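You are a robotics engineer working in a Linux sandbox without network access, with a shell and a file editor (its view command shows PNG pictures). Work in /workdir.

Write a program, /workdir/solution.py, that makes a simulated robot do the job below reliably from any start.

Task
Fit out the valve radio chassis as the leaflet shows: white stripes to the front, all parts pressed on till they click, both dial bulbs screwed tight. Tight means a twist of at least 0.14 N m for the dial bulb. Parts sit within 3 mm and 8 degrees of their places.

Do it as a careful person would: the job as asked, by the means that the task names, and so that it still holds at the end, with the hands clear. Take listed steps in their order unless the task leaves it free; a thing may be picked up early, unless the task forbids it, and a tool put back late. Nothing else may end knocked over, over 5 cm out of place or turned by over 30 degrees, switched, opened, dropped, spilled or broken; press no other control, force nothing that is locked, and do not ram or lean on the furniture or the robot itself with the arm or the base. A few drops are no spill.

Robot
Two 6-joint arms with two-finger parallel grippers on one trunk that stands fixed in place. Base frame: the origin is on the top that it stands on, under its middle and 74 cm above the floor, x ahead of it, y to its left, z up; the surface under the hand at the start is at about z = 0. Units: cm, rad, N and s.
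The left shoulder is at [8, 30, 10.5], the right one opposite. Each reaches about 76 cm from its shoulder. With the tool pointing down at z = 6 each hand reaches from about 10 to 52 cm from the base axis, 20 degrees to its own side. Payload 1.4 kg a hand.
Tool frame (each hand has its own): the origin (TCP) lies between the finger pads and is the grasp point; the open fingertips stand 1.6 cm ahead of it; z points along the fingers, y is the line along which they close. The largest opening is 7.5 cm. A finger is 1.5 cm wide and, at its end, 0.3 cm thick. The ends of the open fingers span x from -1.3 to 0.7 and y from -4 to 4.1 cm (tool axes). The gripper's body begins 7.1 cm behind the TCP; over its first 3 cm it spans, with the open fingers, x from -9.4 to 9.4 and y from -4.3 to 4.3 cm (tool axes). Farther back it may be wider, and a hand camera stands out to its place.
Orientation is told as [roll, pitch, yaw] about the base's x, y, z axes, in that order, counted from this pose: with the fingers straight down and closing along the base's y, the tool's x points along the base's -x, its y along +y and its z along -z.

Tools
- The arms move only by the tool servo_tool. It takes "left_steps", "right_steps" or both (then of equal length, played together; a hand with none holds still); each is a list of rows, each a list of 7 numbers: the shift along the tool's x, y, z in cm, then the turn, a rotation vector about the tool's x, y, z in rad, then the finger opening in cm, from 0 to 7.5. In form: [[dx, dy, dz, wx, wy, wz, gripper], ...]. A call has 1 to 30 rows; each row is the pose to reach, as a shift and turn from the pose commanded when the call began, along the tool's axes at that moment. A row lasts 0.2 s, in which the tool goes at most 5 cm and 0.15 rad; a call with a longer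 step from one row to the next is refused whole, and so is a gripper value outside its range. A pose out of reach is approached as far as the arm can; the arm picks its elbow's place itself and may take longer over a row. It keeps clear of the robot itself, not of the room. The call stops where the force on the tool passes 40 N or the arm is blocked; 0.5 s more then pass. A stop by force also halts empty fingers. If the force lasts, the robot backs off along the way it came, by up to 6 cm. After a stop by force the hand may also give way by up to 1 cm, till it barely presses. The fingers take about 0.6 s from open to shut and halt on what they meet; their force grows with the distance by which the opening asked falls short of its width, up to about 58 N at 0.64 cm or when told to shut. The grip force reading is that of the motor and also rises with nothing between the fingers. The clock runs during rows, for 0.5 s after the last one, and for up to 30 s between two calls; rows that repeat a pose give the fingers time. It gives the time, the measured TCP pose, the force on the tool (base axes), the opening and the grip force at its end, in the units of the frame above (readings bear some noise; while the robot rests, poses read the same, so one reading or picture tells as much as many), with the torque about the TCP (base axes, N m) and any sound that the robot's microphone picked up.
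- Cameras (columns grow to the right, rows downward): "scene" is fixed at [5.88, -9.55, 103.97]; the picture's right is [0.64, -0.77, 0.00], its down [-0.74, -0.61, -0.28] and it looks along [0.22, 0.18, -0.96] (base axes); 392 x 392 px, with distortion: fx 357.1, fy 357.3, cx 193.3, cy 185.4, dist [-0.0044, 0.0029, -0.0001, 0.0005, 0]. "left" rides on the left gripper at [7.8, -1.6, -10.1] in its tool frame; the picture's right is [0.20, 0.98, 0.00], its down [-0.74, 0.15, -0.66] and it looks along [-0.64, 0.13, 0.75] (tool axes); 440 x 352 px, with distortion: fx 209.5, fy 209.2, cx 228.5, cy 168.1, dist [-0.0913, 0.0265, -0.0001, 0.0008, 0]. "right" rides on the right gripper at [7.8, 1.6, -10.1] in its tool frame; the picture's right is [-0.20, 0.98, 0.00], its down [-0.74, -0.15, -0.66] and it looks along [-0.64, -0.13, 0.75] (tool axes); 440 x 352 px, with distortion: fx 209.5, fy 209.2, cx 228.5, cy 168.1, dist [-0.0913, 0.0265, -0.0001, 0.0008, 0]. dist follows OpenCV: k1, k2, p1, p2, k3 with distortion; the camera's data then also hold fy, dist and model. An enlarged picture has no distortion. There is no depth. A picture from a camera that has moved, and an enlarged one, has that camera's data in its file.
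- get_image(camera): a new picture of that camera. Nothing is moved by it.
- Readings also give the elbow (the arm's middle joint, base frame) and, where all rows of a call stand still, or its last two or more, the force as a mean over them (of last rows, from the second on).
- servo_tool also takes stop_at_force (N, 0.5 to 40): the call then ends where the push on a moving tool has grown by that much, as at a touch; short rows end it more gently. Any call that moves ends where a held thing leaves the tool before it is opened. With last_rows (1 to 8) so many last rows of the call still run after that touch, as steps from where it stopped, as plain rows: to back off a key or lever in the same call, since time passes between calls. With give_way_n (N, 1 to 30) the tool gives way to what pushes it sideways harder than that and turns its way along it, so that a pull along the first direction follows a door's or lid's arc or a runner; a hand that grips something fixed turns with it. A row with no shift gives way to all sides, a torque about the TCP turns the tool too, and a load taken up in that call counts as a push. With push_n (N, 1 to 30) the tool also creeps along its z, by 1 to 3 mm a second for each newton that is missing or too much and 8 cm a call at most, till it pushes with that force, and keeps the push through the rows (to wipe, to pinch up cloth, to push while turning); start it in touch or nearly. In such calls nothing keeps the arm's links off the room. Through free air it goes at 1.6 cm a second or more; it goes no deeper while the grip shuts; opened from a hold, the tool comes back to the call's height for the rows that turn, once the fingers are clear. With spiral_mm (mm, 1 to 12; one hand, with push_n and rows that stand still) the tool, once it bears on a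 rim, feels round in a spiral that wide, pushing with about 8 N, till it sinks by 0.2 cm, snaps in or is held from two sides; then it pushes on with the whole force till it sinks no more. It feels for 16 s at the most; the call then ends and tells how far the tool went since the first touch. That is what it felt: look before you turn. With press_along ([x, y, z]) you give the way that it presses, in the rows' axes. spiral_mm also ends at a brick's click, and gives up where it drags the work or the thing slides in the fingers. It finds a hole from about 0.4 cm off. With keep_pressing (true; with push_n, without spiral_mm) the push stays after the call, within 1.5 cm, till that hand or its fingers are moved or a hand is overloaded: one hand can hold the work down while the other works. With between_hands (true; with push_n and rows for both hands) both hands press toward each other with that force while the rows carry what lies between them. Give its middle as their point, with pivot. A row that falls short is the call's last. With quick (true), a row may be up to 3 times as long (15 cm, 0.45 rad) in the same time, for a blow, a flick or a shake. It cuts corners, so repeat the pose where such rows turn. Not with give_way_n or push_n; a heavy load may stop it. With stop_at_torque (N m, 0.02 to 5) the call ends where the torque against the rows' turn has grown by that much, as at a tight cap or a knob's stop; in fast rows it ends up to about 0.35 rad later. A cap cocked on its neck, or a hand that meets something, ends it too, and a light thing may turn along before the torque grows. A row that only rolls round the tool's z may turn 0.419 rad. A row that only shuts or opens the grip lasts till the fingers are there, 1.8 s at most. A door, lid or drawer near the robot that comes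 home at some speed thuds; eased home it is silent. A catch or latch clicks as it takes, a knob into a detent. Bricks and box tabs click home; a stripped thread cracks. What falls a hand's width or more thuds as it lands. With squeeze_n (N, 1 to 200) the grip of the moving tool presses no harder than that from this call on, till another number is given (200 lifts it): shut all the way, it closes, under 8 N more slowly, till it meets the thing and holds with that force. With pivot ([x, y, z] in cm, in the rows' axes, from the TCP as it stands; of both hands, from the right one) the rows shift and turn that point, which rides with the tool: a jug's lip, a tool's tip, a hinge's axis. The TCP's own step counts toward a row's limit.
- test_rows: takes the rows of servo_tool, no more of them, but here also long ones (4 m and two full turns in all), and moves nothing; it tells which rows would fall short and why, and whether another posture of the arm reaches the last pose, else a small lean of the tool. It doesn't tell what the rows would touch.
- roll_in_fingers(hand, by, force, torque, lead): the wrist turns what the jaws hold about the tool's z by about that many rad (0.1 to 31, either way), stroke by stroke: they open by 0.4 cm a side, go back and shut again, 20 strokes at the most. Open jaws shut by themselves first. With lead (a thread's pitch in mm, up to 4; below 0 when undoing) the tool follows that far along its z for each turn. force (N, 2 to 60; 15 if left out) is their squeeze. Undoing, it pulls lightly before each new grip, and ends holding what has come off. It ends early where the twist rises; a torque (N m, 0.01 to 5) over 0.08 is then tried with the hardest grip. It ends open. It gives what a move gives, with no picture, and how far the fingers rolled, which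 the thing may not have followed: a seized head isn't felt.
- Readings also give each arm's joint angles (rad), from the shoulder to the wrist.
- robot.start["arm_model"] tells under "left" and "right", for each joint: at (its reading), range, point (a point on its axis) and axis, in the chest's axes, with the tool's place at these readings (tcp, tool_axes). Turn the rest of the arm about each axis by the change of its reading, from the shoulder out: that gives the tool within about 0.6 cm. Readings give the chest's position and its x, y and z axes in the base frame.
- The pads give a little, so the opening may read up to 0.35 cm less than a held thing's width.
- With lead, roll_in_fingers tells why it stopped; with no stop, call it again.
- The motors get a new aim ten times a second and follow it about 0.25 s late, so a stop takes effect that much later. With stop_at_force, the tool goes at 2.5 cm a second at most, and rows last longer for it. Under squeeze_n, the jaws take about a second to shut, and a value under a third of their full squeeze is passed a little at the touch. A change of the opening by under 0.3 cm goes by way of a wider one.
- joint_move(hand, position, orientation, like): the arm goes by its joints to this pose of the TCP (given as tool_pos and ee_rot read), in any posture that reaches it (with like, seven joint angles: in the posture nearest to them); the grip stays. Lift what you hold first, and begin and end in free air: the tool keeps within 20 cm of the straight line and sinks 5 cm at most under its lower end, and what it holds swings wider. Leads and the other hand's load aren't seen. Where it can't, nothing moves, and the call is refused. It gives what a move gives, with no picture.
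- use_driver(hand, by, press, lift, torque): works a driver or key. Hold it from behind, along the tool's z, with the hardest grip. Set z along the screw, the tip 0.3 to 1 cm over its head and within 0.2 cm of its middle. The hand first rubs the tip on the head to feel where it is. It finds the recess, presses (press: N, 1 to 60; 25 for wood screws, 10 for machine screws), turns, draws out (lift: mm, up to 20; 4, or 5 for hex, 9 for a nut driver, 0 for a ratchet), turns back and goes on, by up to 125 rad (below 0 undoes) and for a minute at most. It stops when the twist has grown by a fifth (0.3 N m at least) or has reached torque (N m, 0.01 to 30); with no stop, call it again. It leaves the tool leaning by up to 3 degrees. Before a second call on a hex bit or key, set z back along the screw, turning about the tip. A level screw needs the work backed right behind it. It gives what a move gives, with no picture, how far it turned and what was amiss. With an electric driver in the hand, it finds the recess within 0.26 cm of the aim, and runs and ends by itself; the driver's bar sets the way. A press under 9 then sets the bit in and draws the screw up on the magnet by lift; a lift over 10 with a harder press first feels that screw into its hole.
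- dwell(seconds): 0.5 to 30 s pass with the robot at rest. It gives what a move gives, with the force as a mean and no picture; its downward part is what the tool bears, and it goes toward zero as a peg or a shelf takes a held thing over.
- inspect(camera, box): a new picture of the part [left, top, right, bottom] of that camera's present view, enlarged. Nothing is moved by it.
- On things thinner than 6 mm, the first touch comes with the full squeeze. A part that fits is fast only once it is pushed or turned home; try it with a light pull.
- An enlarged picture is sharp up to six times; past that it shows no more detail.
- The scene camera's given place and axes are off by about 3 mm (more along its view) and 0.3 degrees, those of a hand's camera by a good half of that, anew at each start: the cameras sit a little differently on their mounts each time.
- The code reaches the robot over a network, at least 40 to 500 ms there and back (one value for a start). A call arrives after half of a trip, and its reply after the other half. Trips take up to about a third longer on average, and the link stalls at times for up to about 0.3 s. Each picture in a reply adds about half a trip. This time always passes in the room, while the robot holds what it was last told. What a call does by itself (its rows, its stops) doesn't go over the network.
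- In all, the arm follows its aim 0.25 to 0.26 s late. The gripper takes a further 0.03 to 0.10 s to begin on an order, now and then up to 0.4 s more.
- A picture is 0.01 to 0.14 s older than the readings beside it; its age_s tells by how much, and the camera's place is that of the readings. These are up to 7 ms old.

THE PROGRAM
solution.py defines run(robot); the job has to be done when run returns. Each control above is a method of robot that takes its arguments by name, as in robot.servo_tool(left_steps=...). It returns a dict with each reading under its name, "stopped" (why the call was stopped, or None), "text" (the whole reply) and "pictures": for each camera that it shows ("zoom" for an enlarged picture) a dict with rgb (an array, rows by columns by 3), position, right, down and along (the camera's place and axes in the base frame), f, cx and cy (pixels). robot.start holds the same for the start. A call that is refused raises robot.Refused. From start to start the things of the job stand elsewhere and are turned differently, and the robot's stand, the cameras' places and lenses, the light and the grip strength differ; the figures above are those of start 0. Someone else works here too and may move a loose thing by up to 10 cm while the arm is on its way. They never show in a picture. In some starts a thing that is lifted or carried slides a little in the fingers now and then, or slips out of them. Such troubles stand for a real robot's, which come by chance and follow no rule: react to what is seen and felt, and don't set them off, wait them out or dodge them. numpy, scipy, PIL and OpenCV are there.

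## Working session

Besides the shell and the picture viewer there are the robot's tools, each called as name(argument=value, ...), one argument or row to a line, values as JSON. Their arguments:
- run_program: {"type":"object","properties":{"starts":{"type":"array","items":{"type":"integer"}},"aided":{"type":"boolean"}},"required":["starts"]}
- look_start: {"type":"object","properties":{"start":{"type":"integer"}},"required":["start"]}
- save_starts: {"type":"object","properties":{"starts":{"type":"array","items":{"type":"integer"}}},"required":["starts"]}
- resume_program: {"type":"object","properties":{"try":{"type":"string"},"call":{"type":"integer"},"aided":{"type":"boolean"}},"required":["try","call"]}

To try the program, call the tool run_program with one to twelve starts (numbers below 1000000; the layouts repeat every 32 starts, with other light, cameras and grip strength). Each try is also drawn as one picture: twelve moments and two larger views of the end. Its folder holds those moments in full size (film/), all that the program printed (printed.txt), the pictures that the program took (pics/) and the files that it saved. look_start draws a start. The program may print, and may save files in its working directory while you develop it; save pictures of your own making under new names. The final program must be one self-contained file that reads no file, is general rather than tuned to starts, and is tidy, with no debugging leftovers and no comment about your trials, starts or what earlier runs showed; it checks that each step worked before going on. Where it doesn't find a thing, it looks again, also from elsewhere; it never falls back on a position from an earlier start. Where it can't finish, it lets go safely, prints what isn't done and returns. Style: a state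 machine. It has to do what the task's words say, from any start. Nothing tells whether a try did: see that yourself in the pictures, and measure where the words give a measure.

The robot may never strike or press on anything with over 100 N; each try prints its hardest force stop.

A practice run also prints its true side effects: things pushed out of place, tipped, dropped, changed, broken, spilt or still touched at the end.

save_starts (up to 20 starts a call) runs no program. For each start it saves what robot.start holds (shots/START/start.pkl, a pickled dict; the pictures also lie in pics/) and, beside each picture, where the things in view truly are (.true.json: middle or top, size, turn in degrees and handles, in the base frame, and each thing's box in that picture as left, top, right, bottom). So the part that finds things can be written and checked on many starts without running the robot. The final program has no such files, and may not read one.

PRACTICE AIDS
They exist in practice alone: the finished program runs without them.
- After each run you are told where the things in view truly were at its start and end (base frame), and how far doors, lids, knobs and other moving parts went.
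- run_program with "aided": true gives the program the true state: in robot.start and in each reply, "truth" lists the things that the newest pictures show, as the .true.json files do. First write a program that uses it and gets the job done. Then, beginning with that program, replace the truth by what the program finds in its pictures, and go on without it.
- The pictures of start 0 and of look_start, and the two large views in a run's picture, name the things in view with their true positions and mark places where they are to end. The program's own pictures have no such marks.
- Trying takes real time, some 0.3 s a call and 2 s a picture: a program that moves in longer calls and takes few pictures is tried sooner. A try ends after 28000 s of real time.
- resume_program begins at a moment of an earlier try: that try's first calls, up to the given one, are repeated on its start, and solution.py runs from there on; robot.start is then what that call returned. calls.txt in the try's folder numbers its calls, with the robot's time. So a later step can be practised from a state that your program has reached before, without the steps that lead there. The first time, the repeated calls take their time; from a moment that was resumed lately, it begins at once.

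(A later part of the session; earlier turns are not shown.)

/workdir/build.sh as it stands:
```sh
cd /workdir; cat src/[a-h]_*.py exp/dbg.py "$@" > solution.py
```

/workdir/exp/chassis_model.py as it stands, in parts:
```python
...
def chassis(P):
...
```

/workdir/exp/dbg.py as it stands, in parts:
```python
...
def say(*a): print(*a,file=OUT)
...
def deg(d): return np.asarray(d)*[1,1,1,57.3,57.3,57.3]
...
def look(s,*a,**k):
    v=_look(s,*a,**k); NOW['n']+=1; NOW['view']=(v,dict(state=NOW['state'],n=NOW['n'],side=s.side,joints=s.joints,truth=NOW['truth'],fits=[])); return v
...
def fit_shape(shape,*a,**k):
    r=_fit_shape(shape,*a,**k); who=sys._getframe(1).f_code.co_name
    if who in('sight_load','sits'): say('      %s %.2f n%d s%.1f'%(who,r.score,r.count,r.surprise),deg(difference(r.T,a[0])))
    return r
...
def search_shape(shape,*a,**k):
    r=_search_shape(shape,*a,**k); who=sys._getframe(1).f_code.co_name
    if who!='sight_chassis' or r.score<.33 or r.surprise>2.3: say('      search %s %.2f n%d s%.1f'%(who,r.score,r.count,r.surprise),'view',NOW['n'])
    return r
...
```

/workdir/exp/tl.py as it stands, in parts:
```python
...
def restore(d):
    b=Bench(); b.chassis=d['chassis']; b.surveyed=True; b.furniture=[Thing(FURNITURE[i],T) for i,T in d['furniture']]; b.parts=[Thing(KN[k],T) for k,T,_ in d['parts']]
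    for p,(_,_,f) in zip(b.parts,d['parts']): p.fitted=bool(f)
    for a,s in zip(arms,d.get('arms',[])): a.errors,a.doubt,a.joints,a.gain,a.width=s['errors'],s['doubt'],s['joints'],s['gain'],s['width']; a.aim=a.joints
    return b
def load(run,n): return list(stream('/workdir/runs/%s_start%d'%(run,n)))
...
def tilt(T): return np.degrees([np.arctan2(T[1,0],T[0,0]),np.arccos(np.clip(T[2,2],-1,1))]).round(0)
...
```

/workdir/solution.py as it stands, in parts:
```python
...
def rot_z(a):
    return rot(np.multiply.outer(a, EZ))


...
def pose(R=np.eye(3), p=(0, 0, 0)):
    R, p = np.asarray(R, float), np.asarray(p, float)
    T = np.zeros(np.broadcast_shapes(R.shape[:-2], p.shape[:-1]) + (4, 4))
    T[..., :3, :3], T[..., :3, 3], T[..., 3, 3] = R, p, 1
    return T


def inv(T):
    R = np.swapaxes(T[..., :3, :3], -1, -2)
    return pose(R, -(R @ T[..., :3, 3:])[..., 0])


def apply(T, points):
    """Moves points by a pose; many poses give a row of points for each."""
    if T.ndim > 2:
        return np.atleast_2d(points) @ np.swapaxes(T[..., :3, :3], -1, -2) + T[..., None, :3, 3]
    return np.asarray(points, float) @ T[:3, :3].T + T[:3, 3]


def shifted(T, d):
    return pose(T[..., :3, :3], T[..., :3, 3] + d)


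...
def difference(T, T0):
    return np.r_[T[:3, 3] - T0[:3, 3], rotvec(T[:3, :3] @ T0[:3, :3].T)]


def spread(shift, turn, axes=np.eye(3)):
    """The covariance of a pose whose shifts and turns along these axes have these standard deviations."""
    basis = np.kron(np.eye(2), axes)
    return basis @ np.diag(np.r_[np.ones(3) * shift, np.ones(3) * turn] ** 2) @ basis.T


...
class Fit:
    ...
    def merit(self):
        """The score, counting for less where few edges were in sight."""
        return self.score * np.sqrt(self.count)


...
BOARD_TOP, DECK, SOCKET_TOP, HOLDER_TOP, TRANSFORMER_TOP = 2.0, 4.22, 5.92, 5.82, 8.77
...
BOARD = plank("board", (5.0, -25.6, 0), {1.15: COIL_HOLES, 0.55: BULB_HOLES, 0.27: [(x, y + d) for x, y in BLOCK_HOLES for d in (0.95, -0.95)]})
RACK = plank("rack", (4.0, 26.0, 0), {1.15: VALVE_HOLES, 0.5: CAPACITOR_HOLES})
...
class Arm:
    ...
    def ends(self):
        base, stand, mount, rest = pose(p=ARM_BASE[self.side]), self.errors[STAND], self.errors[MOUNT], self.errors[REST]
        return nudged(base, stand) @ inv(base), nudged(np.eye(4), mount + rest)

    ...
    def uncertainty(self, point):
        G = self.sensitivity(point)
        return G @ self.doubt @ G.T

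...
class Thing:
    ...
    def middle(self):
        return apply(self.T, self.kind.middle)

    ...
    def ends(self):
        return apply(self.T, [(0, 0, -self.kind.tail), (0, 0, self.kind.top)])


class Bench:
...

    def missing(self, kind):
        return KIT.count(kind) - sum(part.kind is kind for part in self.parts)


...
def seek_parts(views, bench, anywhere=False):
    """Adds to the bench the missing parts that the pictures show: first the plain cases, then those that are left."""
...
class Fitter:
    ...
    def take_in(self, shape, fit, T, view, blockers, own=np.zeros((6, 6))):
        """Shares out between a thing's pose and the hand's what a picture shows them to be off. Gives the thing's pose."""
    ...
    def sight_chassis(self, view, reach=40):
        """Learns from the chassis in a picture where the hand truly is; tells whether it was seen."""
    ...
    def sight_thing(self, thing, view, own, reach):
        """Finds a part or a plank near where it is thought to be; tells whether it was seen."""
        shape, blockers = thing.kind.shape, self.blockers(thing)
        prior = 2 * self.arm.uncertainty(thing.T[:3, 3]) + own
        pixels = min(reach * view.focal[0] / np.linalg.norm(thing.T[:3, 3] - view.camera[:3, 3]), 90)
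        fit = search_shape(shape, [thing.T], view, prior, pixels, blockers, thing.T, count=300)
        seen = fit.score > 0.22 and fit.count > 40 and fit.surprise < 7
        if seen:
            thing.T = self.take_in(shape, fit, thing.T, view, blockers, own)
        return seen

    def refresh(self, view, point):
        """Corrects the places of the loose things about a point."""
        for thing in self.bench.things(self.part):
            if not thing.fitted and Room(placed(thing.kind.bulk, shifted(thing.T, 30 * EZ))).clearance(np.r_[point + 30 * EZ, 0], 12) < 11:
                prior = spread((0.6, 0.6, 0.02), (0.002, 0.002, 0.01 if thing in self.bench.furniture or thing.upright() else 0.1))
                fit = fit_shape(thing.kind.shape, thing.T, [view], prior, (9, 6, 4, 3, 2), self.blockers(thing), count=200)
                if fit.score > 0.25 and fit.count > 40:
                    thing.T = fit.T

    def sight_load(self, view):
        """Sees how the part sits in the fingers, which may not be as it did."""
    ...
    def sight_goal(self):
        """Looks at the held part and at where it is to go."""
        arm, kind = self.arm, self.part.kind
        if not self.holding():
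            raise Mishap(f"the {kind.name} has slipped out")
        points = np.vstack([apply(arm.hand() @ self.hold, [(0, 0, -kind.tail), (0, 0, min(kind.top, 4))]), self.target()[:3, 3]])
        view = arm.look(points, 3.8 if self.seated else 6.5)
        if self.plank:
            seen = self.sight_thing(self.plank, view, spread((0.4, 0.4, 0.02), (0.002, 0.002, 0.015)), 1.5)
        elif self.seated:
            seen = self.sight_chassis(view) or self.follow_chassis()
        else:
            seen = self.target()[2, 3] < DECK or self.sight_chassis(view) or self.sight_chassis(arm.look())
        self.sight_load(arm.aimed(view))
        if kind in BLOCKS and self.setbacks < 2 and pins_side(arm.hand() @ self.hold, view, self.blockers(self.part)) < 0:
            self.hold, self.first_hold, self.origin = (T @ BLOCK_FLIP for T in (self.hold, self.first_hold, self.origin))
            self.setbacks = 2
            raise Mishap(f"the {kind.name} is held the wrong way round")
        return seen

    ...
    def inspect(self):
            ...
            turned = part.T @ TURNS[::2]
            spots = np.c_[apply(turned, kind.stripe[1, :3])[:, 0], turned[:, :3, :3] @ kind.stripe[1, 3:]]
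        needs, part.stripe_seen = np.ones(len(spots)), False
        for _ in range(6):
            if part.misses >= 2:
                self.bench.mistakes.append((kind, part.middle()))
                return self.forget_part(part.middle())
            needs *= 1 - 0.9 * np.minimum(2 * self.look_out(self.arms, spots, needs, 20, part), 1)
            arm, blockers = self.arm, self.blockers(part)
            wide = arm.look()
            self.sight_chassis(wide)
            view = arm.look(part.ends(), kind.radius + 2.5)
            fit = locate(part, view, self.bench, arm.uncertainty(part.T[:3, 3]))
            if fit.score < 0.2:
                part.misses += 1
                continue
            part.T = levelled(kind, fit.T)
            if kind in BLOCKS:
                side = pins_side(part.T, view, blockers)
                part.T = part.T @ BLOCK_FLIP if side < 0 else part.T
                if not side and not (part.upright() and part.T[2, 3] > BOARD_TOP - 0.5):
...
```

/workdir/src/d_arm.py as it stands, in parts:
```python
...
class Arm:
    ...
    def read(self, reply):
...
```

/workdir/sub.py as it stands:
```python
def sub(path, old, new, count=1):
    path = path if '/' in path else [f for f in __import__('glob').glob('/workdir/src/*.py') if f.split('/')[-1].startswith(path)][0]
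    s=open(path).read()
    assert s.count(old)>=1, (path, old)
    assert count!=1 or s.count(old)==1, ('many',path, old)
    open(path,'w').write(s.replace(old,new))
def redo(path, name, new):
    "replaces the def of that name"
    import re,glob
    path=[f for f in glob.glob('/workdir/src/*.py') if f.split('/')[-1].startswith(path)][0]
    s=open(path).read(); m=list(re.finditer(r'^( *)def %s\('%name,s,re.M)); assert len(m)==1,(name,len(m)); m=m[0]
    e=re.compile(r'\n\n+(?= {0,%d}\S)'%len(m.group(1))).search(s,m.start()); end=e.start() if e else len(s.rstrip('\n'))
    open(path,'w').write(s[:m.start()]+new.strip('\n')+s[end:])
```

```bash
cd /workdir && cat > tmp/e104.py <<'E'
from sub import *
sub('f','''    def missing(self, kind):
''','''    def shift(self, thing, T, but=None):
        """Takes a thing to be at a new pose, and with a plank the loose parts on it."""
        for part in self.parts if thing.kind in (BOARD, RACK) else []:
            if part is not but and not part.fitted and (np.abs(apply(inv(thing.T), part.middle())[:2]) < thing.kind.top[:2]).all():
                part.T = T @ inv(thing.T) @ part.T
        thing.T = T

    def missing(self, kind):
''')
sub('h','''            thing.T = self.take_in(shape, fit, thing.T, view, blockers, own)
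        return seen
''','''            self.bench.shift(thing, self.take_in(shape, fit, thing.T, view, blockers, own))
        return seen

    def follow_planks(self, view):
        """Looks whether the planks in a picture have shifted."""
        own = spread((4, 4, 0.02), (0.002, 0.002, 0.15))
        for plank in (thing for thing in self.bench.furniture if thing.kind.top):
            shape, old, blockers, doubt = plank.kind.shape, plank.T, self.blockers(plank), self.arm.uncertainty(plank.T[:3, 3])
            stay = fit_shape(shape, old, [view], doubt + 0.01 * own, (8, 5, 3, 2), blockers, count=250)
            if stay.count > 40 and stay.score < 0.35:
                reach = min(7 * view.focal[0] / np.linalg.norm(old[:3, 3] - view.camera[:3, 3]), 70)
                guesses = old @ pose(rot_z(0.07 * np.arange(-4, 5)))
                fit = search_shape(shape, guesses, view, doubt + own, reach, blockers, old, BOARD_TOP, 4, 250)
                if fit.score > max(0.46, stay.score + 0.2) and fit.merit() > 5:
                    self.bench.shift(plank, self.take_in(shape, fit, old, view, blockers, own))
''')
sub('h','''                    thing.T = fit.T

    def sight_load''','''                    self.bench.shift(thing, fit.T, self.part)

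    def sight_load''')
sub('h','''            self.sight_chassis(view)
            seek_parts([view], bench, anywhere=True)
''','''            self.sight_chassis(view)
            self.follow_planks(view)
            seek_parts([view], bench, anywhere=True)
''')
sub('h','''            arm, blockers = self.arm, self.blockers(part)
            wide = arm.look()
            self.sight_chassis(wide)
            view = arm.look(part.ends(), kind.radius + 2.5)
''','''            arm, wide = self.arm, self.arm.look()
            self.sight_chassis(wide)
            self.follow_planks(wide)
            view, blockers = arm.look(part.ends(), kind.radius + 2.5), self.blockers(part)
''')
E
PYTHONPATH=. python tmp/e104.py; cat >> exp/dbg.py <<'E'
_shift=Bench.shift
def shift(s,thing,T,but=None):
    if thing.kind in(BOARD,RACK) and np.linalg.norm(difference(T,thing.T)*[1,1,1,15,15,15])>.9: say('    plank moved',thing.kind.name,deg(difference(T,thing.T)))
    _shift(s,thing,T,but)
Bench.shift=shift
E
cat exp/x.py; sh build.sh exp/x.py; python lint.py solution.py | tail; (python exp/t41.py 0 1 2 3 4 5 6 7 8 9 10 12 13 14 15 > tmp/p1.txt 2>&1 &  OMP_NUM_THREADS=1 python exp/t41.py 16 17 18 19 20 21 22 23 24 26 27 28 29 30 31 > tmp/p2.txt 2>&1; wait); cat tmp/p1.txt tmp/p2.txt | cut -c1-260
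```

```text
MOST_MISHAPS=14
undefined set()
unknown attrs set()
unused ['__add__', '__getattr__', 'approach', 'calibrate', 'carry', 'check', 'choose', 'find_chassis', 'finish', 'insert', 'plan', 'press', 'recover', 'release', 'screw', 'set_down', 'survey']
long lines [685, 918, 1797, 2518, 2523, 2530, 2531, 2538, 2547, 2566, 2567, 2571, 2572, 2579, 2588, 2597, 2622]
0 | 35s | orablo 8 R70>T L20 | creblo 6 R70>T R30 | cap 6 L90>m L44 | cap 6 L90>m L44
1 | 25s | orablo 8 R55>T L20 | creblo 5 R90>P L55 | cap 8 Lr114>m R55
2 | 26s | orablo 7 L110>P L70 | creblo 9w L90>T L20 | cap 6 L110>m L55
3 | 30s | orablo 7 L70>T L20 | creblo 7 L70>T R20 | cap 9 Lr97>m L55
4 | 31s | orablo 7 R90>T L30 | creblo 7 R90>T R20 | cap 9 Lr78>m L55 | cap 6 L90>m L55
5 | 31s | orablo 7 L48>slot L0 | creblo 7 R70>T R20 | cap 8 Lr92>m L55
6 | 29s | orablo 11 Rr90>P L55 | creblo 7 L70>T L20 | cap 6 L90>m L55
7 | 37s | orablo 7 L70>T L30 | creblo 6 L110>T R30 | cap 9 Lr99>m L70 | grecoi 10 Rr106>m L44>m L0
8 | 33s | orablo 12 Rr83>T L20 | creblo 11 Rr124>T L30
9 | 35s | orablo 8 R70>T L20 | creblo 9 R90>P R44 | cap 6 L110>m R55 | cap 8w Lr86>m L55
10 | 25s | orablo 6 L90>P L48 | creblo 7 L90>T L20
12 | 24s | orablo 12 Lr77>T L20 | creblo 6 R70>T R30 | cap 6 L110>m R55 | cap 6 L90>m L55 | cleval inf INF starts 0 seats 199 FAIL
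13 | 23s | orablo 8 L70>T L20 | creblo 6 R70>T R30 | cap 6 R90>m R55
14 | 9s | dial bulb missing | brown knob missing | black knob missing | orablo 5 L90>P L48 | cream block missing | capacitor missing | purple coil missing | yellow coil missing | black valve missing | clear valve missing | screening can missing
15 | 23s | orablo 23 Rr90>P R48>slot L20 | creblo 6 R70>T R20 | cap 6 L90>m R55
16 | 30s | orablo 9 R130>T L20 | creblo 7 L70>T R20 | cap 6 L90>m L44 | cap 10 Lr125>m R55
17 | 19s | creblo 9 R55>T L20
18 | 28s | orablo 8 L90>m L55 | creblo 7 L70>T L20 | cap 6 L90>m L55
19 | 36s | orablo 10 L90>P L40>slot R40 | creblo 7 R110>T L44 | cap 8 Lr82>m L40 | blaval inf INF starts 0 seats 270 FAIL
20 | 35s | orablo 7 L90>T L20 | creblo 7 L90>P L55
21 | 36s | orablo 7 R70>T L20 | creblo 6 L110>T R30 | cap 6 L90>m L44 | cap 9wwwwwwwwwwww Lr97>m L55
22 | 37s | orablo 9 L70>T L20 | creblo 6 L90>T R20 | cap 9 Lr77>m R55
23 | 27s | orablo 8 R110>T L20 | cap 7 L110>m L55
24 | 35s | orablo 11 L55>T L20 | creblo 7 L110>T R30 | cap 7 L110>m L55 | cap 7 Lr86>m L55
26 | 31s | orablo 7 L70>T L40 | creblo 6 L90>T L40 | cap 6 L90>m L55 | cap 10 Lr84>m L44
27 | 20s | creblo 6 R70>T R20 | cap 6 L90>m L48
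28 | 20s | orablo 7 L90>T L20 | creblo 8 L90>T R20 | cap 7 Lr86>m R55 | cap 7 L110>m R55
29 | 26s | orablo 10ww R90>P R48>slot L20 | creblo 8 L110>T R30 | cap 6 L110>m R55 | cap 7ww Lr91>m L55
30 | 32s | orablo 10 Lr87>T L20 | creblo 7 R90>T R20 | cap 8 Lr83>m L40 | cap 8 Lr106>m L44 | purcoi 7 L44>m L0
31 | 26s | orablo 10 R130>T L30 | creblo 6 L70>m L55 | cap 9 Lr98>m L55
```

```bash
cd /workdir && cat > exp/t99.py <<'E'
exec(open('/workdir/exp/tl.py').read())
for n in (12,19):
    b=restore(pickle.load(open(f'tmp/bench{n}.pk','rb')))
    print(n,b.chassis[:3,3],b.furniture[3].T[:3,3])
    for p in b.parts:
        if 'valve' in p.kind.name or 'can' in p.kind.name or 'cap' in p.kind.name: print('  ',p.kind.name,p.T[:3,3].round(1),apply(inv(b.furniture[3].T),p.T[:3,3]).round(1),tilt(p.T))
E
python exp/t99.py; ls runs | tr '\n' ' ' | cut -c1-100; ls -d runs/*_start12 runs/*_start14
```

```text
12 [29.464 16.812 -0.   ] [34.493 42.483 -0.001]
   red valve [27.9 38.9  2. ] [-6.6 -3.6  2. ] [1. 0.]
   red valve [27.8 45.9  2. ] [-6.7  3.5  2. ] [-1.  0.]
   gold valve [34.3 46.   2. ] [-0.2  3.5  2. ] [-3.  0.]
   screening can [47.1 46.1  2. ] [12.7  3.5  2. ] [1. 0.]
   screening can [21.5 38.9  2. ] [-13.   -3.6   2. ] [-1.  0.]
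   black valve [40.8 46.1  2. ] [6.3 3.6 2. ] [-2.  0.]
   screening can [21.6 46.1  2. ] [-12.9   3.6   2. ] [-2.  0.]
   capacitor [44.1 25.6  1.5] [  9.5 -16.9   1.5] [-127.   90.]
   capacitor [41.6 34.7  1.5] [ 7.  -7.8  1.5] [134.  92.]
   clear valve [ 7.5 26.   1.5] [-27.1 -16.4   1.5] [-0.  0.]
19 [30.457 12.445  0.   ] [35.043 37.508  0.001]
   red valve [28.4 34.   2. ] [-6.6 -3.5  2. ] [1. 0.]
   red valve [28.5 41.   2. ] [-6.6  3.4  2. ] [6. 0.]
   screening can [22.  41.   2.1] [-13.1   3.4   2.1] [-0.  0.]
   gold valve [35. 41.  2.] [-0.1  3.5  2. ] [-2.  0.]
   capacitor [51.5  7.4  1.5] [ 16.5 -30.    1.5] [-165.   90.]
   capacitor [48.4 15.6  1.4] [ 13.4 -21.9   1.4] [-78.  90.]
   clear valve [41.3 41.1  2. ] [6.2 3.6 2. ] [-3.  0.]
   screening can [47.6 40.8  2. ] [12.6  3.4  2. ] [-2.  0.]
   screening can [22.  33.9  2. ] [-13.   -3.6   2. ] [-0.  0.]
   black valve [31.9 -7.5  2.1] [ -3.  -45.1   2.1] [28. 90.]
003_start5 004_start22 005_start30 006_start22 006_start5 006_start9 007_start30 007_start5 008_star
runs/011_start12
runs/012_start12
runs/013_start14
runs/014_start12
runs/014_start14
runs/021_start12
```

run_program(
  starts=[22,26,28,30,32,33,34,35,36,37,38,39],
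  aided=true,
)

```text
start 22: the program ran to its end; ended at 1330 s after 728 calls; force stops 0; side effects: none; picture: runs/026_start22/film.png
truly, at the start (base frame, cm): valve radio chassis middle [25.0, 12.0, 4.4], turned -90.0 degrees; red valve middle [23.4, 41.0, 5.8], turned -70.0 degrees; red valve middle [23.4, 34.0, 5.8], turned -115.0 degrees; gold valve middle [29.8, 41.0, 5.8], turned -105.0 degrees; clear glass valve middle [29.8, 34.0, 6.2], turned -60.0 degrees; black valve middle [36.2, 41.0, 6.0], turned -120.0 degrees; green coil middle [57.5, -22.3, 3.1], turned -157.0 degrees; yellow coil middle [43.5, -0.5, 1.5], turned 176.0 degrees; purple coil middle [53.6, -15.7, 3.1], turned 140.0 degrees; screening can middle [42.6, 41.0, 5.6], turned -90.0 degrees; screening can middle [17.0, 41.0, 5.6], turned -90.0 degrees; screening can middle [17.0, 34.0, 5.6], turned -90.0 degrees; blue capacitor middle [40.8, 22.9, 1.5], turned -174.0 degrees; blue capacitor middle [58.1, 40.9, 1.5], turned -27.0 degrees; dial bulb middle [23.0, -10.1, 2.7], turned -89.0 degrees; dial bulb middle [23.1, -17.1, 2.7], turned -89.0 degrees
truly, at the end (base frame, cm): valve radio chassis middle [25.0, 12.0, 4.4], turned -90.0 degrees; red valve middle [23.4, 41.0, 5.8], turned -70.0 degrees; red valve middle [23.4, 34.0, 5.8], turned -115.0 degrees; gold valve middle [29.8, 41.0, 5.8], turned -105.0 degrees; clear glass valve middle [29.8, 34.0, 6.2], turned -60.0 degrees; black valve middle [36.2, 41.0, 6.0], turned -120.0 degrees; green coil middle [57.5, -22.3, 3.1], turned -157.0 degrees; yellow coil middle [-0.2, 12.3, 1.6], turned 97.0 degrees; purple coil middle [25.4, 3.6, 7.5], turned -91.0 degrees; screening can middle [42.6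, 41.0, 5.6], turned -90.0 degrees; screening can middle [17.0, 41.0, 5.6], turned -90.0 degrees; screening can middle [17.0, 34.0, 5.6], turned -90.0 degrees; blue capacitor middle [32.2, 13.0, 8.6], turned 139.0 degrees; blue capacitor middle [32.2, 19.2, 8.6], turned -26.0 degrees; dial bulb middle [17.7, 21.6, 6.5], turned -123.0 degrees; dial bulb middle [17.7, 2.4, 6.5], turned -15.0 degrees
approach: the arm fell short
recover: the arm fell short
recover: the arm fell short
recover: the arm fell short
approach: the arm fell short
approach: the arm fell short
inspect: the arm fell short
recover: the arm fell short
recover: the arm fell short
approach: the arm fell short
inspect: the arm fell short
recover: the arm fell short
recover: the arm fell short
recover: the arm fell short
recover: the arm fell short
recover: the arm fell short
recover: the arm fell short
recover: the arm fell short
recover: the arm fell short
finish: the arm fell short
Not done: the yellow coil at (0.4, 2.8) on the chassis.
Not done: the green coil at (0.4, 14.0) on the chassis.
Not done: the black valve at (7.2, -5.6) on the chassis.
Not done: the clear valve at (7.2, 13.5) on the chassis.
Not done: the screening can at (0.4, -8.4) on the chassis.
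Not done: the screening can at (0.4, 2.8) on the chassis.
Not done: the screening can at (0.4, 14.0) on the chassis.
Not done: the gold valve at (0.4, -14.0) on the chassis.
Not done: the red valve at (0.4, -2.8) on the chassis.
Not done: the red valve at (0.4, 8.4) on the chassis.

start 26: the program ran to its end; ended at 2379 s after 1120 calls; force stops 0; side effects: none; picture: runs/026_start26/film.png
truly, at the start (base frame, cm): valve radio chassis middle [30.0, 32.0, 4.4], turned -90.0 degrees; red valve middle [28.4, 61.0, 5.8], turned -70.0 degrees; red valve middle [28.4, 54.0, 5.8], turned -115.0 degrees; gold valve middle [34.8, 61.0, 5.8], turned -105.0 degrees; clear glass valve middle [34.8, 54.0, 6.2], turned -60.0 degrees; black valve middle [41.2, 61.0, 6.0], turned -120.0 degrees; green coil middle [47.6, 9.9, 3.6], turned -65.0 degrees; yellow coil middle [40.7, 10.3, 3.6], turned 173.0 degrees; purple coil middle [47.1, 24.9, 3.1], turned -58.0 degrees; screening can middle [47.6, 61.0, 5.6], turned -90.0 degrees; screening can middle [22.0, 61.0, 5.6], turned -90.0 degrees; screening can middle [22.0, 54.0, 5.6], turned -90.0 degrees; blue capacitor middle [46.9, 43.9, 1.5], turned -73.0 degrees; blue capacitor middle [8.1, 44.9, 1.5], turned -94.0 degrees; dial bulb middle [28.4, 3.0, 2.7], turned -90.0 degrees; brown fluted knob middle [22.0, 10.0, 3.0], turned -90.0 degrees
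truly, at the end (base frame, cm): valve radio chassis middle [30.0, 32.0, 4.4], turned -90.0 degrees; red valve middle [30.4, 40.4, 9.7], turned -89.0 degrees; red valve middle [30.4, 29.2, 9.7], turned -89.0 degrees; gold valve middle [30.4, 18.0, 9.8], turned -89.0 degrees; clear glass valve middle [37.2, 45.5, 10.1], turned -90.0 degrees; black valve middle [37.2, 26.4, 9.9], turned -88.0 degrees; green coil middle [28.4, -12.7, 2.0], turned -134.0 degrees; screening can middle [47.6, 61.0, 5.6], turned -90.0 degrees; screening can middle [30.4, 34.8, 7.8], turned -105.0 degrees; screening can middle [30.4, 23.6, 7.8], turned -91.0 degrees; blue capacitor middle [37.2, 33.0, 8.6], turned 20.0 degrees; blue capacitor middle [37.2, 39.2, 8.6], turned 49.0 degrees; dial bulb middle [22.7, 41.6, 6.5], turned -46.0 degrees; dial bulb middle [22.7, 22.4, 6.5], turned -31.0 degrees; brown fluted knob middle [22.7, 36.9, 5.8], turned -80.0 degrees; brown fluted knob middle [22.7, 27.1, 5.8], turned -89.0 degrees
carry: stopped in row 11 (left hand): the held thing left the tool; the commanded pose is now the measured one
set_down: the capacitor can't be brought over its place
grip: the hand met something on its way down
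grip: the hand met something on its way down
grip: the hand met something on its way down
grip: the hand met something on its way down
grip: the hand met something on its way down
grip: the hand met something on its way down
approach: no way to take hold of the green coil
Not done: the green coil at (0.4, 14.0) on the chassis.
Not done: the screening can at (0.4, 14.0) on the chassis.

start 28: the program ran to its end; ended at 1844 s after 1010 calls; force stops 0; side effects: none; picture: runs/026_start28/film.png
truly, at the start (base frame, cm): valve radio chassis middle [25.0, 12.0, 4.4], turned -90.0 degrees; red valve middle [23.4, 34.0, 5.8], turned -115.0 degrees; gold valve middle [29.8, 41.0, 5.8], turned -105.0 degrees; clear glass valve middle [29.8, 34.0, 6.2], turned -60.0 degrees; black valve middle [36.2, 41.0, 6.0], turned -120.0 degrees; green coil middle [55.1, -14.6, 3.1], turned 60.0 degrees; yellow coil middle [38.4, -22.2, 3.1], turned 163.0 degrees; purple coil middle [39.9, 16.0, 3.1], turned 138.0 degrees; screening can middle [42.6, 41.0, 5.6], turned -90.0 degrees; screening can middle [17.0, 41.0, 5.6], turned -90.0 degrees; screening can middle [17.0, 34.0, 5.6], turned -90.0 degrees; blue capacitor middle [41.9, 27.6, 1.5], turned 99.0 degrees; blue capacitor middle [39.5, 21.7, 1.5], turned -28.0 degrees; dial bulb middle [23.0, -9.3, 2.7], turned -90.0 degrees; dial bulb middle [23.0, -16.3, 2.7], turned -90.0 degrees; brown fluted knob middle [16.6, -9.3, 3.0], turned -90.0 degrees
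truly, at the end (base frame, cm): valve radio chassis middle [25.0, 12.0, 4.4], turned -90.0 degrees; red valve middle [25.4, 20.4, 9.7], turned -91.0 degrees; red valve middle [25.4, 9.2, 9.7], turned -88.0 degrees; gold valve middle [25.4, -2.0, 9.7], turned -89.0 degrees; clear glass valve middle [32.3, 25.5, 10.1], turned -90.0 degrees; black valve middle [32.2, 6.4, 9.9], turned -89.0 degrees; screening can middle [25.4, 26.0, 7.8], turned -105.0 degrees; screening can middle [25.4, 14.8, 7.8], turned -119.0 degrees; screening can middle [25.4, 3.6, 7.8], turned 167.0 degrees; blue capacitor middle [32.2, 19.2, 8.6], turned -169.0 degrees; blue capacitor middle [32.2, 13.0, 8.6], turned 161.0 degrees; dial bulb middle [17.7, 21.6, 6.5], turned 62.0 degrees; dial bulb middle [17.7, 2.4, 6.5], turned -15.0 degrees; brown fluted knob middle [17.7, 16.9, 5.8], turned -6.0 degrees; brown fluted knob middle [17.7, 7.1, 5.8], turned 30.0 degrees; black fluted knob middle [17.7, 12.0, 5.8], turned -27.0 degrees
press: stopped in row 8 (right hand): the arm was blocked; the commanded pose is now the measured one

start 30: the program ran to its end; ended at 2144 s after 1203 calls; force stops 0; side effects: none; picture: runs/026_start30/film.png
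truly, at the start (base frame, cm): valve radio chassis middle [30.0, 12.0, 4.4], turned -90.0 degrees; red valve middle [26.5, 40.8, 5.8], turned -68.0 degrees; red valve middle [26.8, 33.8, 5.8], turned -113.0 degrees; gold valve middle [32.9, 41.1, 5.8], turned -103.0 degrees; clear glass valve middle [33.2, 34.1, 6.2], turned -58.0 degrees; black valve middle [39.3, 41.3, 6.0], turned -118.0 degrees; green coil middle [58.7, -14.2, 3.1], turned 32.0 degrees; purple coil middle [49.3, -4.6, 1.5], turned 174.0 degrees; screening can middle [45.7, 41.6, 5.6], turned -88.0 degrees; screening can middle [20.1, 40.6, 5.6], turned -88.0 degrees; screening can middle [20.4, 33.6, 5.6], turned -88.0 degrees; blue capacitor middle [44.1, 22.3, 1.5], turned -177.0 degrees; blue capacitor middle [50.9, 5.9, 1.5], turned -154.0 degrees; dial bulb middle [28.5, -11.0, 2.7], turned -89.0 degrees; dial bulb middle [28.6, -18.0, 2.7], turned -89.0 degrees; brown fluted knob middle [32.9, -19.3, 3.0], turned 44.0 degrees
truly, at the end (base frame, cm): valve radio chassis middle [30.0, 12.0, 4.4], turned -90.0 degrees; red valve middle [30.4, 20.4, 9.8], turned -92.0 degrees; red valve middle [30.4, 9.2, 9.7], turned -89.0 degrees; gold valve middle [30.3, -2.0, 9.7], turned -91.0 degrees; clear glass valve middle [37.2, 25.4, 10.1], turned -90.0 degrees; black valve middle [37.2, 6.3, 9.9], turned -89.0 degrees; screening can middle [30.4, 26.0, 7.8], turned -91.0 degrees; screening can middle [30.4, 14.8, 7.8], turned -120.0 degrees; screening can middle [30.4, 3.6, 7.8], turned 15.0 degrees; blue capacitor middle [37.2, 19.2, 8.6], turned 80.0 degrees; blue capacitor middle [37.2, 13.0, 8.6], turned 45.0 degrees; dial bulb middle [22.7, 21.6, 6.5], turned -164.0 degrees; dial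 bulb middle [22.7, 2.4, 6.5], turned -28.0 degrees; brown fluted knob middle [22.7, 7.1, 5.8], turned 164.0 degrees; brown fluted knob middle [22.7, 16.9, 5.8], turned -72.0 degrees; black fluted knob middle [22.7, 12.0, 5.8], turned 33.0 degrees
approach: no way to take hold of the capacitor
grip: the hand doesn't get all the way down

start 32: the program ran to its end; ended at 2298 s after 1217 calls; force stops 0; side effects: none; picture: runs/026_start32/film.png
truly, at the start (base frame, cm): valve radio chassis middle [30.0, 12.0, 4.4], turned -90.0 degrees; red valve middle [22.9, 40.4, 5.8], turned -68.0 degrees; red valve middle [23.1, 33.4, 5.8], turned -113.0 degrees; gold valve middle [29.3, 40.6, 5.8], turned -103.0 degrees; clear glass valve middle [29.5, 33.6, 6.2], turned -58.0 degrees; black valve middle [35.7, 40.9, 6.0], turned -118.0 degrees; green coil middle [13.4, -0.5, 3.1], turned 108.0 degrees; yellow coil middle [63.5, -18.5, 3.1], turned -135.0 degrees; purple coil middle [45.8, 9.6, 3.1], turned -21.0 degrees; screening can middle [42.1, 41.1, 5.6], turned -88.0 degrees; screening can middle [16.8, 33.1, 5.6], turned -88.0 degrees; blue capacitor middle [50.8, 26.0, 1.5], turned 169.0 degrees; blue capacitor middle [44.0, 22.4, 1.5], turned 146.0 degrees; dial bulb middle [28.4, -10.0, 2.7], turned -90.0 degrees; dial bulb middle [28.4, -17.0, 2.7], turned -90.0 degrees; brown fluted knob middle [24.3, -12.2, 3.0], turned -74.0 degrees
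truly, at the end (base frame, cm): valve radio chassis middle [30.0, 12.0, 4.4], turned -90.0 degrees; red valve middle [30.4, 20.4, 9.7], turned -91.0 degrees; red valve middle [30.4, 9.2, 9.7], turned -88.0 degrees; gold valve middle [30.4, -2.0, 9.7], turned -91.0 degrees; clear glass valve middle [37.3, 25.5, 10.2], turned -90.0 degrees; black valve middle [37.2, 6.4, 9.9], turned -89.0 degrees; screening can middle [30.4, 26.0, 7.8], turned -104.0 degrees; screening can middle [30.4, 14.8, 7.8], turned -106.0 degrees; screening can middle [30.4, 3.6, 7.8], turned -134.0 degrees; blue capacitor middle [37.2, 19.2, 8.6], turned 80.0 degrees; blue capacitor middle [37.2, 13.0, 8.6], turned 33.0 degrees; dial bulb middle [22.7, 21.6, 6.5], turned 46.0 degrees; dial bulb middle [22.7, 2.4, 6.5], turned -150.0 degrees; brown fluted knob middle [22.7, 16.9, 5.8], turned 52.0 degrees; brown fluted knob middle [22.7, 7.1, 5.8], turned -111.0 degrees; black fluted knob middle [22.7, 12.0, 5.8], turned -59.0 degrees
approach: no way to take hold of the cream block
carry: stopped in row 11 (left hand): the held thing left the tool; the commanded pose is now the measured one
grip: stopped in row 9 (left hand): the held thing left the tool; the commanded pose is now the measured one
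approach: no way to take hold of the capacitor
grip: the hand met something on its way down
grip: the yellow coil doesn't come up
press: stopped in row 8 (right hand): the arm was blocked; the commanded pose is now the measured one

start 33: the program ran to its end; ended at 1883 s after 932 calls; force stops 0; side effects: none; picture: runs/026_start33/film.png
truly, at the start (base frame, cm): valve radio chassis middle [30.4, 21.9, 4.4], turned -94.0 degrees; red valve middle [28.4, 51.0, 5.8], turned -70.0 degrees; red valve middle [28.4, 44.0, 5.8], turned -115.0 degrees; gold valve middle [34.8, 51.0, 5.8], turned -105.0 degrees; clear glass valve middle [34.8, 44.0, 6.2], turned -60.0 degrees; black valve middle [41.2, 51.0, 6.0], turned -120.0 degrees; green coil middle [48.5, -5.7, 3.1], turned -102.0 degrees; yellow coil middle [46.8, 12.0, 3.1], turned 55.0 degrees; purple coil middle [47.7, 19.7, 3.1], turned 148.0 degrees; screening can middle [47.6, 51.0, 5.6], turned -90.0 degrees; screening can middle [22.0, 51.0, 5.6], turned -90.0 degrees; screening can middle [22.0, 44.0, 5.6], turned -90.0 degrees; blue capacitor middle [5.1, 47.0, 1.5], turned -72.0 degrees; blue capacitor middle [55.0, 50.1, 1.5], turned 169.0 degrees; dial bulb middle [22.7, -1.0, 2.7], turned -92.0 degrees; dial bulb middle [22.5, -8.0, 2.7], turned -92.0 degrees
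truly, at the end (base frame, cm): valve radio chassis middle [30.4, 21.9, 4.4], turned -94.0 degrees; red valve middle [31.3, 30.3, 9.7], turned -92.0 degrees; red valve middle [30.6, 19.1, 9.7], turned -93.0 degrees; gold valve middle [29.9, 8.0, 9.7], turned -95.0 degrees; clear glass valve middle [38.5, 34.9, 10.1], turned -92.0 degrees; black valve middle [37.2, 15.9, 9.9], turned -93.0 degrees; screening can middle [31.7, 35.9, 7.8], turned -113.0 degrees; screening can middle [31.0, 24.7, 7.8], turned -109.0 degrees; screening can middle [30.3, 13.5, 7.8], turned 162.0 degrees; blue capacitor middle [38.1, 28.7, 8.6], turned 98.0 degrees; blue capacitor middle [37.6, 22.5, 8.6], turned 158.0 degrees; dial bulb middle [23.7, 32.0, 6.5], turned -44.0 degrees; dial bulb middle [22.5, 12.8, 6.5], turned -79.0 degrees; brown fluted knob middle [23.4, 27.3, 5.8], turned -157.0 degrees; brown fluted knob middle [22.8, 17.5, 5.8], turned 151.0 degrees; black fluted knob middle [23.1, 22.4, 5.8], turned 142.0 degrees
press: stopped in row 9 (right hand): the arm was blocked; the commanded pose is now the measured one

start 34: the program ran to its end; ended at 1687 s after 1004 calls; force stops 1, the hardest at 40 N; side effects: none; picture: runs/026_start34/film.png
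truly, at the start (base frame, cm): valve radio chassis middle [30.0, 42.0, 4.4], turned -90.0 degrees; red valve middle [28.5, 71.5, 5.8], turned -69.0 degrees; red valve middle [28.6, 64.5, 5.8], turned -114.0 degrees; gold valve middle [34.9, 71.6, 5.8], turned -104.0 degrees; clear glass valve middle [35.0, 64.6, 6.2], turned -59.0 degrees; black valve middle [41.3, 71.7, 6.0], turned -119.0 degrees; green coil middle [46.2, 35.5, 3.1], turned 14.0 degrees; yellow coil middle [44.5, 27.1, 3.1], turned -66.0 degrees; purple coil middle [41.2, 20.0, 3.6], turned -80.0 degrees; screening can middle [47.7, 71.8, 5.6], turned -89.0 degrees; screening can middle [22.1, 71.4, 5.6], turned -89.0 degrees; screening can middle [22.2, 64.4, 5.6], turned -89.0 degrees; blue capacitor middle [7.7, 62.6, 1.5], turned -36.0 degrees; blue capacitor middle [46.5, 56.7, 1.5], turned 100.0 degrees; brown fluted knob middle [35.1, 19.2, 3.0], turned 36.0 degrees; brown fluted knob middle [24.4, 14.9, 3.0], turned 1.0 degrees
truly, at the end (base frame, cm): valve radio chassis middle [30.0, 42.0, 4.4], turned -90.0 degrees; red valve middle [30.4, 50.4, 9.7], turned -88.0 degrees; red valve middle [30.4, 39.2, 9.7], turned -88.0 degrees; gold valve middle [30.4, 28.0, 9.7], turned -88.0 degrees; clear glass valve middle [37.2, 55.6, 10.1], turned -90.0 degrees; black valve middle [37.2, 36.4, 9.9], turned -91.0 degrees; screening can middle [30.4, 56.0, 7.8], turned -102.0 degrees; screening can middle [30.4, 44.8, 7.8], turned 150.0 degrees; screening can middle [30.4, 33.6, 7.8], turned 165.0 degrees; blue capacitor middle [37.2, 49.2, 8.6], turned 45.0 degrees; blue capacitor middle [37.2, 43.0, 8.6], turned 139.0 degrees; dial bulb middle [22.7, 51.6, 6.5], turned -13.0 degrees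; brown fluted knob middle [22.7, 46.9, 5.8], turned 114.0 degrees; brown fluted knob middle [22.7, 37.1, 5.8], turned 70.0 degrees; black fluted knob middle [22.7, 42.0, 5.8], turned 134.0 degrees; fuse plug middle [22.7, 56.0, 6.2], turned 90.0 degrees
calibrate: stopped in row 4 (right hand): the force on the tool passed its limit at 40 N (the readings are from after the stop); the commanded pose is now the measured one

start 35: the program ran to its end; ended at 2159 s after 1151 calls; force stops 0; side effects: none; picture: runs/026_start35/film.png
truly, at the start (base frame, cm): valve radio chassis middle [28.5, 12.2, 4.4], turned -92.0 degrees; red valve middle [28.4, 41.0, 5.8], turned -70.0 degrees; red valve middle [28.4, 34.0, 5.8], turned -115.0 degrees; gold valve middle [34.8, 41.0, 5.8], turned -105.0 degrees; clear glass valve middle [34.8, 34.0, 6.2], turned -60.0 degrees; black valve middle [41.2, 41.0, 6.0], turned -120.0 degrees; green coil middle [47.6, -10.0, 3.6], turned -65.0 degrees; yellow coil middle [13.5, -2.8, 3.1], turned 95.0 degrees; purple coil middle [57.7, -16.5, 3.1], turned -90.0 degrees; screening can middle [47.6, 41.0, 5.6], turned -90.0 degrees; screening can middle [22.0, 41.0, 5.6], turned -90.0 degrees; screening can middle [45.0, 33.2, 5.6], turned -11.0 degrees; blue capacitor middle [46.1, 10.8, 1.5], turned 155.0 degrees; blue capacitor middle [57.5, 40.5, 1.5], turned -175.0 degrees; dial bulb middle [28.4, -10.0, 2.7], turned -90.0 degrees; dial bulb middle [28.4, -17.0, 2.7], turned -90.0 degrees
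truly, at the end (base frame, cm): valve radio chassis middle [28.5, 12.2, 4.4], turned -92.0 degrees; red valve middle [29.1, 20.6, 9.7], turned -93.0 degrees; red valve middle [28.8, 9.5, 9.7], turned -90.0 degrees; gold valve middle [28.5, -1.8, 9.7], turned -93.0 degrees; clear glass valve middle [36.2, 25.5, 10.1], turned -92.0 degrees; black valve middle [35.5, 6.5, 9.9], turned -93.0 degrees; screening can middle [29.3, 26.2, 7.8], turned -108.0 degrees; screening can middle [29.0, 15.0, 7.8], turned -137.0 degrees; screening can middle [28.7, 3.8, 7.8], turned -117.0 degrees; blue capacitor middle [35.7, 13.0, 8.6], turned 133.0 degrees; blue capacitor middle [35.9, 19.2, 8.6], turned 76.0 degrees; dial bulb middle [21.5, 22.0, 6.5], turned -155.0 degrees; dial bulb middle [20.9, 2.8, 6.5], turned -121.0 degrees; brown fluted knob middle [21.3, 17.3, 5.8], turned -116.0 degrees; brown fluted knob middle [21.1, 7.5, 5.8], turned 18.0 degrees; black fluted knob middle [21.2, 12.4, 5.8], turned -30.0 degrees
screw: stopped in row 20 (left hand): the held thing left the tool; the commanded pose is now the measured one
insert: the dial bulb doesn't go in
press: stopped in row 8 (right hand): the arm was blocked; the commanded pose is now the measured one
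insert: the black valve can't be brought over its place
insert: the black valve can't be brought over its place

start 36: the program ran to its end; ended at 1250 s after 545 calls; force stops 0; side effects: none; picture: runs/026_start36/film.png
truly, at the start (base frame, cm): valve radio chassis middle [25.0, 7.0, 4.4], turned -90.0 degrees; red valve middle [23.4, 36.0, 5.8], turned -70.0 degrees; red valve middle [23.4, 29.0, 5.8], turned -115.0 degrees; gold valve middle [29.8, 36.0, 5.8], turned -105.0 degrees; clear glass valve middle [29.8, 28.7, 6.2], turned -55.0 degrees; black valve middle [36.2, 36.0, 6.0], turned -120.0 degrees; green coil middle [40.7, 8.1, 3.1], turned -164.0 degrees; yellow coil middle [50.3, -20.0, 3.1], turned -67.0 degrees; purple coil middle [42.9, -2.0, 3.1], turned 20.0 degrees; screening can middle [42.6, 36.0, 5.6], turned -90.0 degrees; screening can middle [17.0, 36.0, 5.6], turned -90.0 degrees; screening can middle [17.0, 29.0, 5.6], turned -90.0 degrees; blue capacitor middle [0.7, 13.4, 1.5], turned 146.0 degrees; blue capacitor middle [51.9, 35.6, 1.5], turned -105.0 degrees; dial bulb middle [23.2, -15.4, 2.7], turned -92.0 degrees; dial bulb middle [22.9, -22.4, 2.7], turned -92.0 degrees
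truly, at the end (base frame, cm): valve radio chassis middle [25.0, 7.0, 4.4], turned -90.0 degrees; red valve middle [23.4, 36.0, 5.8], turned -70.0 degrees; red valve middle [23.4, 29.0, 5.8], turned -115.0 degrees; gold valve middle [29.8, 36.0, 5.8], turned -105.0 degrees; clear glass valve middle [29.8, 28.7, 6.2], turned -55.0 degrees; black valve middle [36.2, 36.0, 6.0], turned -120.0 degrees; green coil middle [40.7, 8.1, 3.1], turned -164.0 degrees; yellow coil middle [50.3, -20.0, 3.1], turned -67.0 degrees; purple coil middle [42.9, -2.0, 3.1], turned 20.0 degrees; screening can middle [42.6, 36.0, 5.6], turned -90.0 degrees; blue capacitor middle [0.7, 13.4, 1.5], turned 146.0 degrees; blue capacitor middle [16.6, -18.0, 3.5], turned 76.0 degrees; coil block middle [29.6, -19.0, 1.0], turned -93.0 degrees; orange tray middle [23.5, -35.3, 1.3], turned -90.0 degrees; speaker cabinet middle [23.5, -54.0, 3.6], turned -90.0 degrees; rusty loudspeaker middle [39.5, -35.5, 1.9], turned -90.0 degrees
approach: no way to take hold of the capacitor
inspect: the arm fell short
recover: the arm fell short
recover: the arm fell short
recover: the arm fell short
recover: the arm fell short
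recover: the arm fell short
recover: the arm fell short
recover: the arm fell short
recover: the arm fell short
recover: the arm fell short
recover: the arm fell short
recover: the arm fell short
recover: the arm fell short
recover: the arm fell short
recover: the arm fell short
recover: the arm fell short
recover: the arm fell short
finish: the arm fell short
Not done: the capacitor at (7.2, 1.0) on the chassis.
Not done: the capacitor at (7.2, 7.2) on the chassis.
Not done: the purple coil at (0.4, -8.4) on the chassis.
Not done: the yellow coil at (0.4, 2.8) on the chassis.
Not done: the green coil at (0.4, 14.0) on the chassis.
Not done: the black valve at (7.2, -5.6) on the chassis.
Not done: the clear valve at (7.2, 13.5) on the chassis.
Not done: the screening can at (0.4, -8.4) on the chassis.
Not done: the screening can at (0.4, 2.8) on the chassis.
Not done: the screening can at (0.4, 14.0) on the chassis.
Not done: the gold valve at (0.4, -14.0) on the chassis.
Not done: the red valve at (0.4, -2.8) on the chassis.
Not done: the red valve at (0.4, 8.4) on the chassis.

start 37: the program ran to its end; ended at 2655 s after 1280 calls; force stops 0; side effects: none; picture: runs/026_start37/film.png
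truly, at the start (base frame, cm): valve radio chassis middle [30.0, 12.0, 4.4], turned -90.0 degrees; red valve middle [27.0, 40.7, 5.8], turned -71.0 degrees; red valve middle [26.9, 33.7, 5.8], turned -116.0 degrees; gold valve middle [33.4, 40.7, 5.8], turned -106.0 degrees; clear glass valve middle [33.3, 33.7, 6.2], turned -61.0 degrees; black valve middle [39.8, 40.6, 6.0], turned -121.0 degrees; green coil middle [45.1, -3.3, 3.1], turned 108.0 degrees; yellow coil middle [61.1, -17.1, 3.1], turned 55.0 degrees; purple coil middle [47.4, 5.5, 3.1], turned 80.0 degrees; screening can middle [46.2, 40.5, 5.6], turned -91.0 degrees; screening can middle [20.6, 40.8, 5.6], turned -91.0 degrees; screening can middle [20.5, 33.8, 5.6], turned -91.0 degrees; blue capacitor middle [55.0, 37.6, 1.5], turned -141.0 degrees; blue capacitor middle [46.8, 13.8, 1.5], turned -123.0 degrees; dial bulb middle [26.4, -11.6, 2.7], turned -85.0 degrees; dial bulb middle [27.0, -18.6, 2.7], turned -85.0 degrees
truly, at the end (base frame, cm): valve radio chassis middle [30.0, 12.0, 4.4], turned -90.0 degrees; red valve middle [30.4, 20.4, 9.7], turned -92.0 degrees; red valve middle [30.4, 9.2, 9.7], turned -88.0 degrees; gold valve middle [30.3, -2.0, 9.7], turned -91.0 degrees; clear glass valve middle [37.2, 25.5, 10.1], turned -89.0 degrees; black valve middle [37.2, 6.4, 9.9], turned -89.0 degrees; screening can middle [30.4, 26.0, 7.8], turned -106.0 degrees; screening can middle [30.4, 14.8, 7.8], turned -120.0 degrees; screening can middle [30.4, 3.6, 7.8], turned -61.0 degrees; blue capacitor middle [37.2, 19.2, 8.6], turned -26.0 degrees; blue capacitor middle [37.2, 13.0, 8.6], turned 134.0 degrees; dial bulb middle [22.7, 21.6, 6.5], turned 51.0 degrees; dial bulb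 middle [22.7, 2.4, 6.5], turned -121.0 degrees; brown fluted knob middle [22.7, 16.9, 5.8], turned 7.0 degrees; brown fluted knob middle [22.7, 7.1, 5.8], turned 39.0 degrees; black fluted knob middle [22.7, 12.0, 5.8], turned 111.0 degrees
insert: the dial bulb doesn't go in
screw: stopped in row 23 (right hand): the held thing left the tool; the commanded pose is now the measured one
screw: stopped in row 13 (right hand): the held thing left the tool; the commanded pose is now the measured one
screw: stopped in row 14 (left hand): the held thing left the tool; the commanded pose is now the measured one
screw: stopped in row 17 (left hand): the held thing left the tool; the commanded pose is now the measured one
screw: stopped in row 14 (left hand): the held thing left the tool; the commanded pose is now the measured one
screw: stopped in row 13 (left hand): the held thing left the tool; the commanded pose is now the measured one

start 38: the program ran to its end; ended at 1587 s after 1000 calls; force stops 0; side effects: none; picture: runs/026_start38/film.png
truly, at the start (base frame, cm): valve radio chassis middle [25.0, 32.0, 4.4], turned -90.0 degrees; red valve middle [22.6, 62.1, 5.8], turned -70.0 degrees; red valve middle [22.7, 55.1, 5.8], turned -115.0 degrees; gold valve middle [29.0, 62.1, 5.8], turned -105.0 degrees; clear glass valve middle [29.1, 55.1, 6.2], turned -60.0 degrees; black valve middle [35.4, 62.2, 6.0], turned -120.0 degrees; green coil middle [39.7, 30.0, 3.1], turned -44.0 degrees; yellow coil middle [42.2, 22.3, 3.1], turned 58.0 degrees; purple coil middle [1.9, 17.2, 3.1], turned 148.0 degrees; screening can middle [41.8, 62.2, 5.6], turned -90.0 degrees; screening can middle [16.2, 62.0, 5.6], turned -90.0 degrees; screening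 can middle [16.3, 55.0, 5.6], turned -90.0 degrees; blue capacitor middle [40.9, 38.2, 1.5], turned 43.0 degrees; blue capacitor middle [42.2, 47.3, 1.5], turned 2.0 degrees; dial bulb middle [23.4, 10.0, 2.7], turned -90.0 degrees; dial bulb middle [23.4, 3.0, 2.7], turned -90.0 degrees
truly, at the end (base frame, cm): valve radio chassis middle [25.0, 32.0, 4.4], turned -90.0 degrees; red valve middle [25.4, 40.4, 9.7], turned -88.0 degrees; red valve middle [25.4, 29.2, 9.7], turned -88.0 degrees; gold valve middle [25.4, 18.0, 9.7], turned -90.0 degrees; clear glass valve middle [32.2, 45.5, 10.1], turned -90.0 degrees; black valve middle [32.2, 26.4, 9.9], turned -89.0 degrees; screening can middle [25.4, 46.0, 7.8], turned -119.0 degrees; screening can middle [25.4, 34.8, 7.8], turned -103.0 degrees; screening can middle [25.4, 23.6, 7.8], turned -90.0 degrees; blue capacitor middle [32.2, 33.0, 8.6], turned 109.0 degrees; blue capacitor middle [32.2, 39.2, 8.6], turned 11.0 degrees; dial bulb middle [17.7, 41.6, 6.5], turned 18.0 degrees; dial bulb middle [17.7, 22.4, 6.5], turned -74.0 degrees; brown fluted knob middle [17.7, 27.1, 5.8], turned 77.0 degrees; black fluted knob middle [17.7, 32.0, 5.8], turned -40.0 degrees; voltage plug middle [17.7, 18.0, 6.2], turned -90.0 degrees

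start 39: the program ran to its end; ended at 1941 s after 1157 calls; force stops 0; side effects: none; picture: runs/026_start39/film.png
truly, at the start (base frame, cm): valve radio chassis middle [30.0, 12.0, 4.4], turned -90.0 degrees; red valve middle [23.2, 41.3, 5.8], turned -70.0 degrees; gold valve middle [29.6, 41.3, 5.8], turned -105.0 degrees; clear glass valve middle [29.6, 34.3, 6.2], turned -60.0 degrees; black valve middle [36.0, 41.2, 6.0], turned -120.0 degrees; green coil middle [51.4, -5.3, 1.5], turned 4.0 degrees; yellow coil middle [47.8, -22.0, 3.1], turned -132.0 degrees; purple coil middle [55.1, -17.4, 3.1], turned -169.0 degrees; screening can middle [42.4, 41.2, 5.6], turned -90.0 degrees; screening can middle [16.8, 41.4, 5.6], turned -90.0 degrees; screening can middle [16.8, 34.4, 5.6], turned -90.0 degrees; blue capacitor middle [48.7, 10.1, 1.5], turned -113.0 degrees; blue capacitor middle [47.0, 16.9, 1.5], turned 159.0 degrees; dial bulb middle [28.4, -10.0, 2.7], turned -90.0 degrees; dial bulb middle [28.4, -17.0, 2.7], turned -90.0 degrees; brown fluted knob middle [20.6, -8.5, 3.0], turned -114.0 degrees
truly, at the end (base frame, cm): valve radio chassis middle [30.0, 12.0, 4.4], turned -90.0 degrees; red valve middle [30.4, 20.4, 9.7], turned -92.0 degrees; red valve middle [30.4, 9.2, 9.7], turned -89.0 degrees; gold valve middle [30.4, -2.0, 9.7], turned -89.0 degrees; clear glass valve middle [37.3, 25.6, 10.1], turned -90.0 degrees; black valve middle [37.1, 6.5, 9.9], turned -91.0 degrees; screening can middle [30.4, 14.8, 7.8], turned -135.0 degrees; screening can middle [30.4, 26.0, 7.8], turned -89.0 degrees; screening can middle [30.4, 3.6, 7.8], turned 30.0 degrees; blue capacitor middle [37.2, 19.2, 8.6],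 turned -49.0 degrees; blue capacitor middle [37.2, 13.0, 8.6], turned -15.0 degrees; dial bulb middle [22.7, 21.6, 6.5], turned -152.0 degrees; dial bulb middle [22.7, 2.4, 6.5], turned -65.0 degrees; brown fluted knob middle [22.7, 16.9, 5.8], turned -97.0 degrees; brown fluted knob middle [22.7, 7.1, 5.8], turned 69.0 degrees; black fluted knob middle [22.7, 12.0, 5.8], turned 133.0 degrees
grip: the fingers don't have the cream block as they should
```

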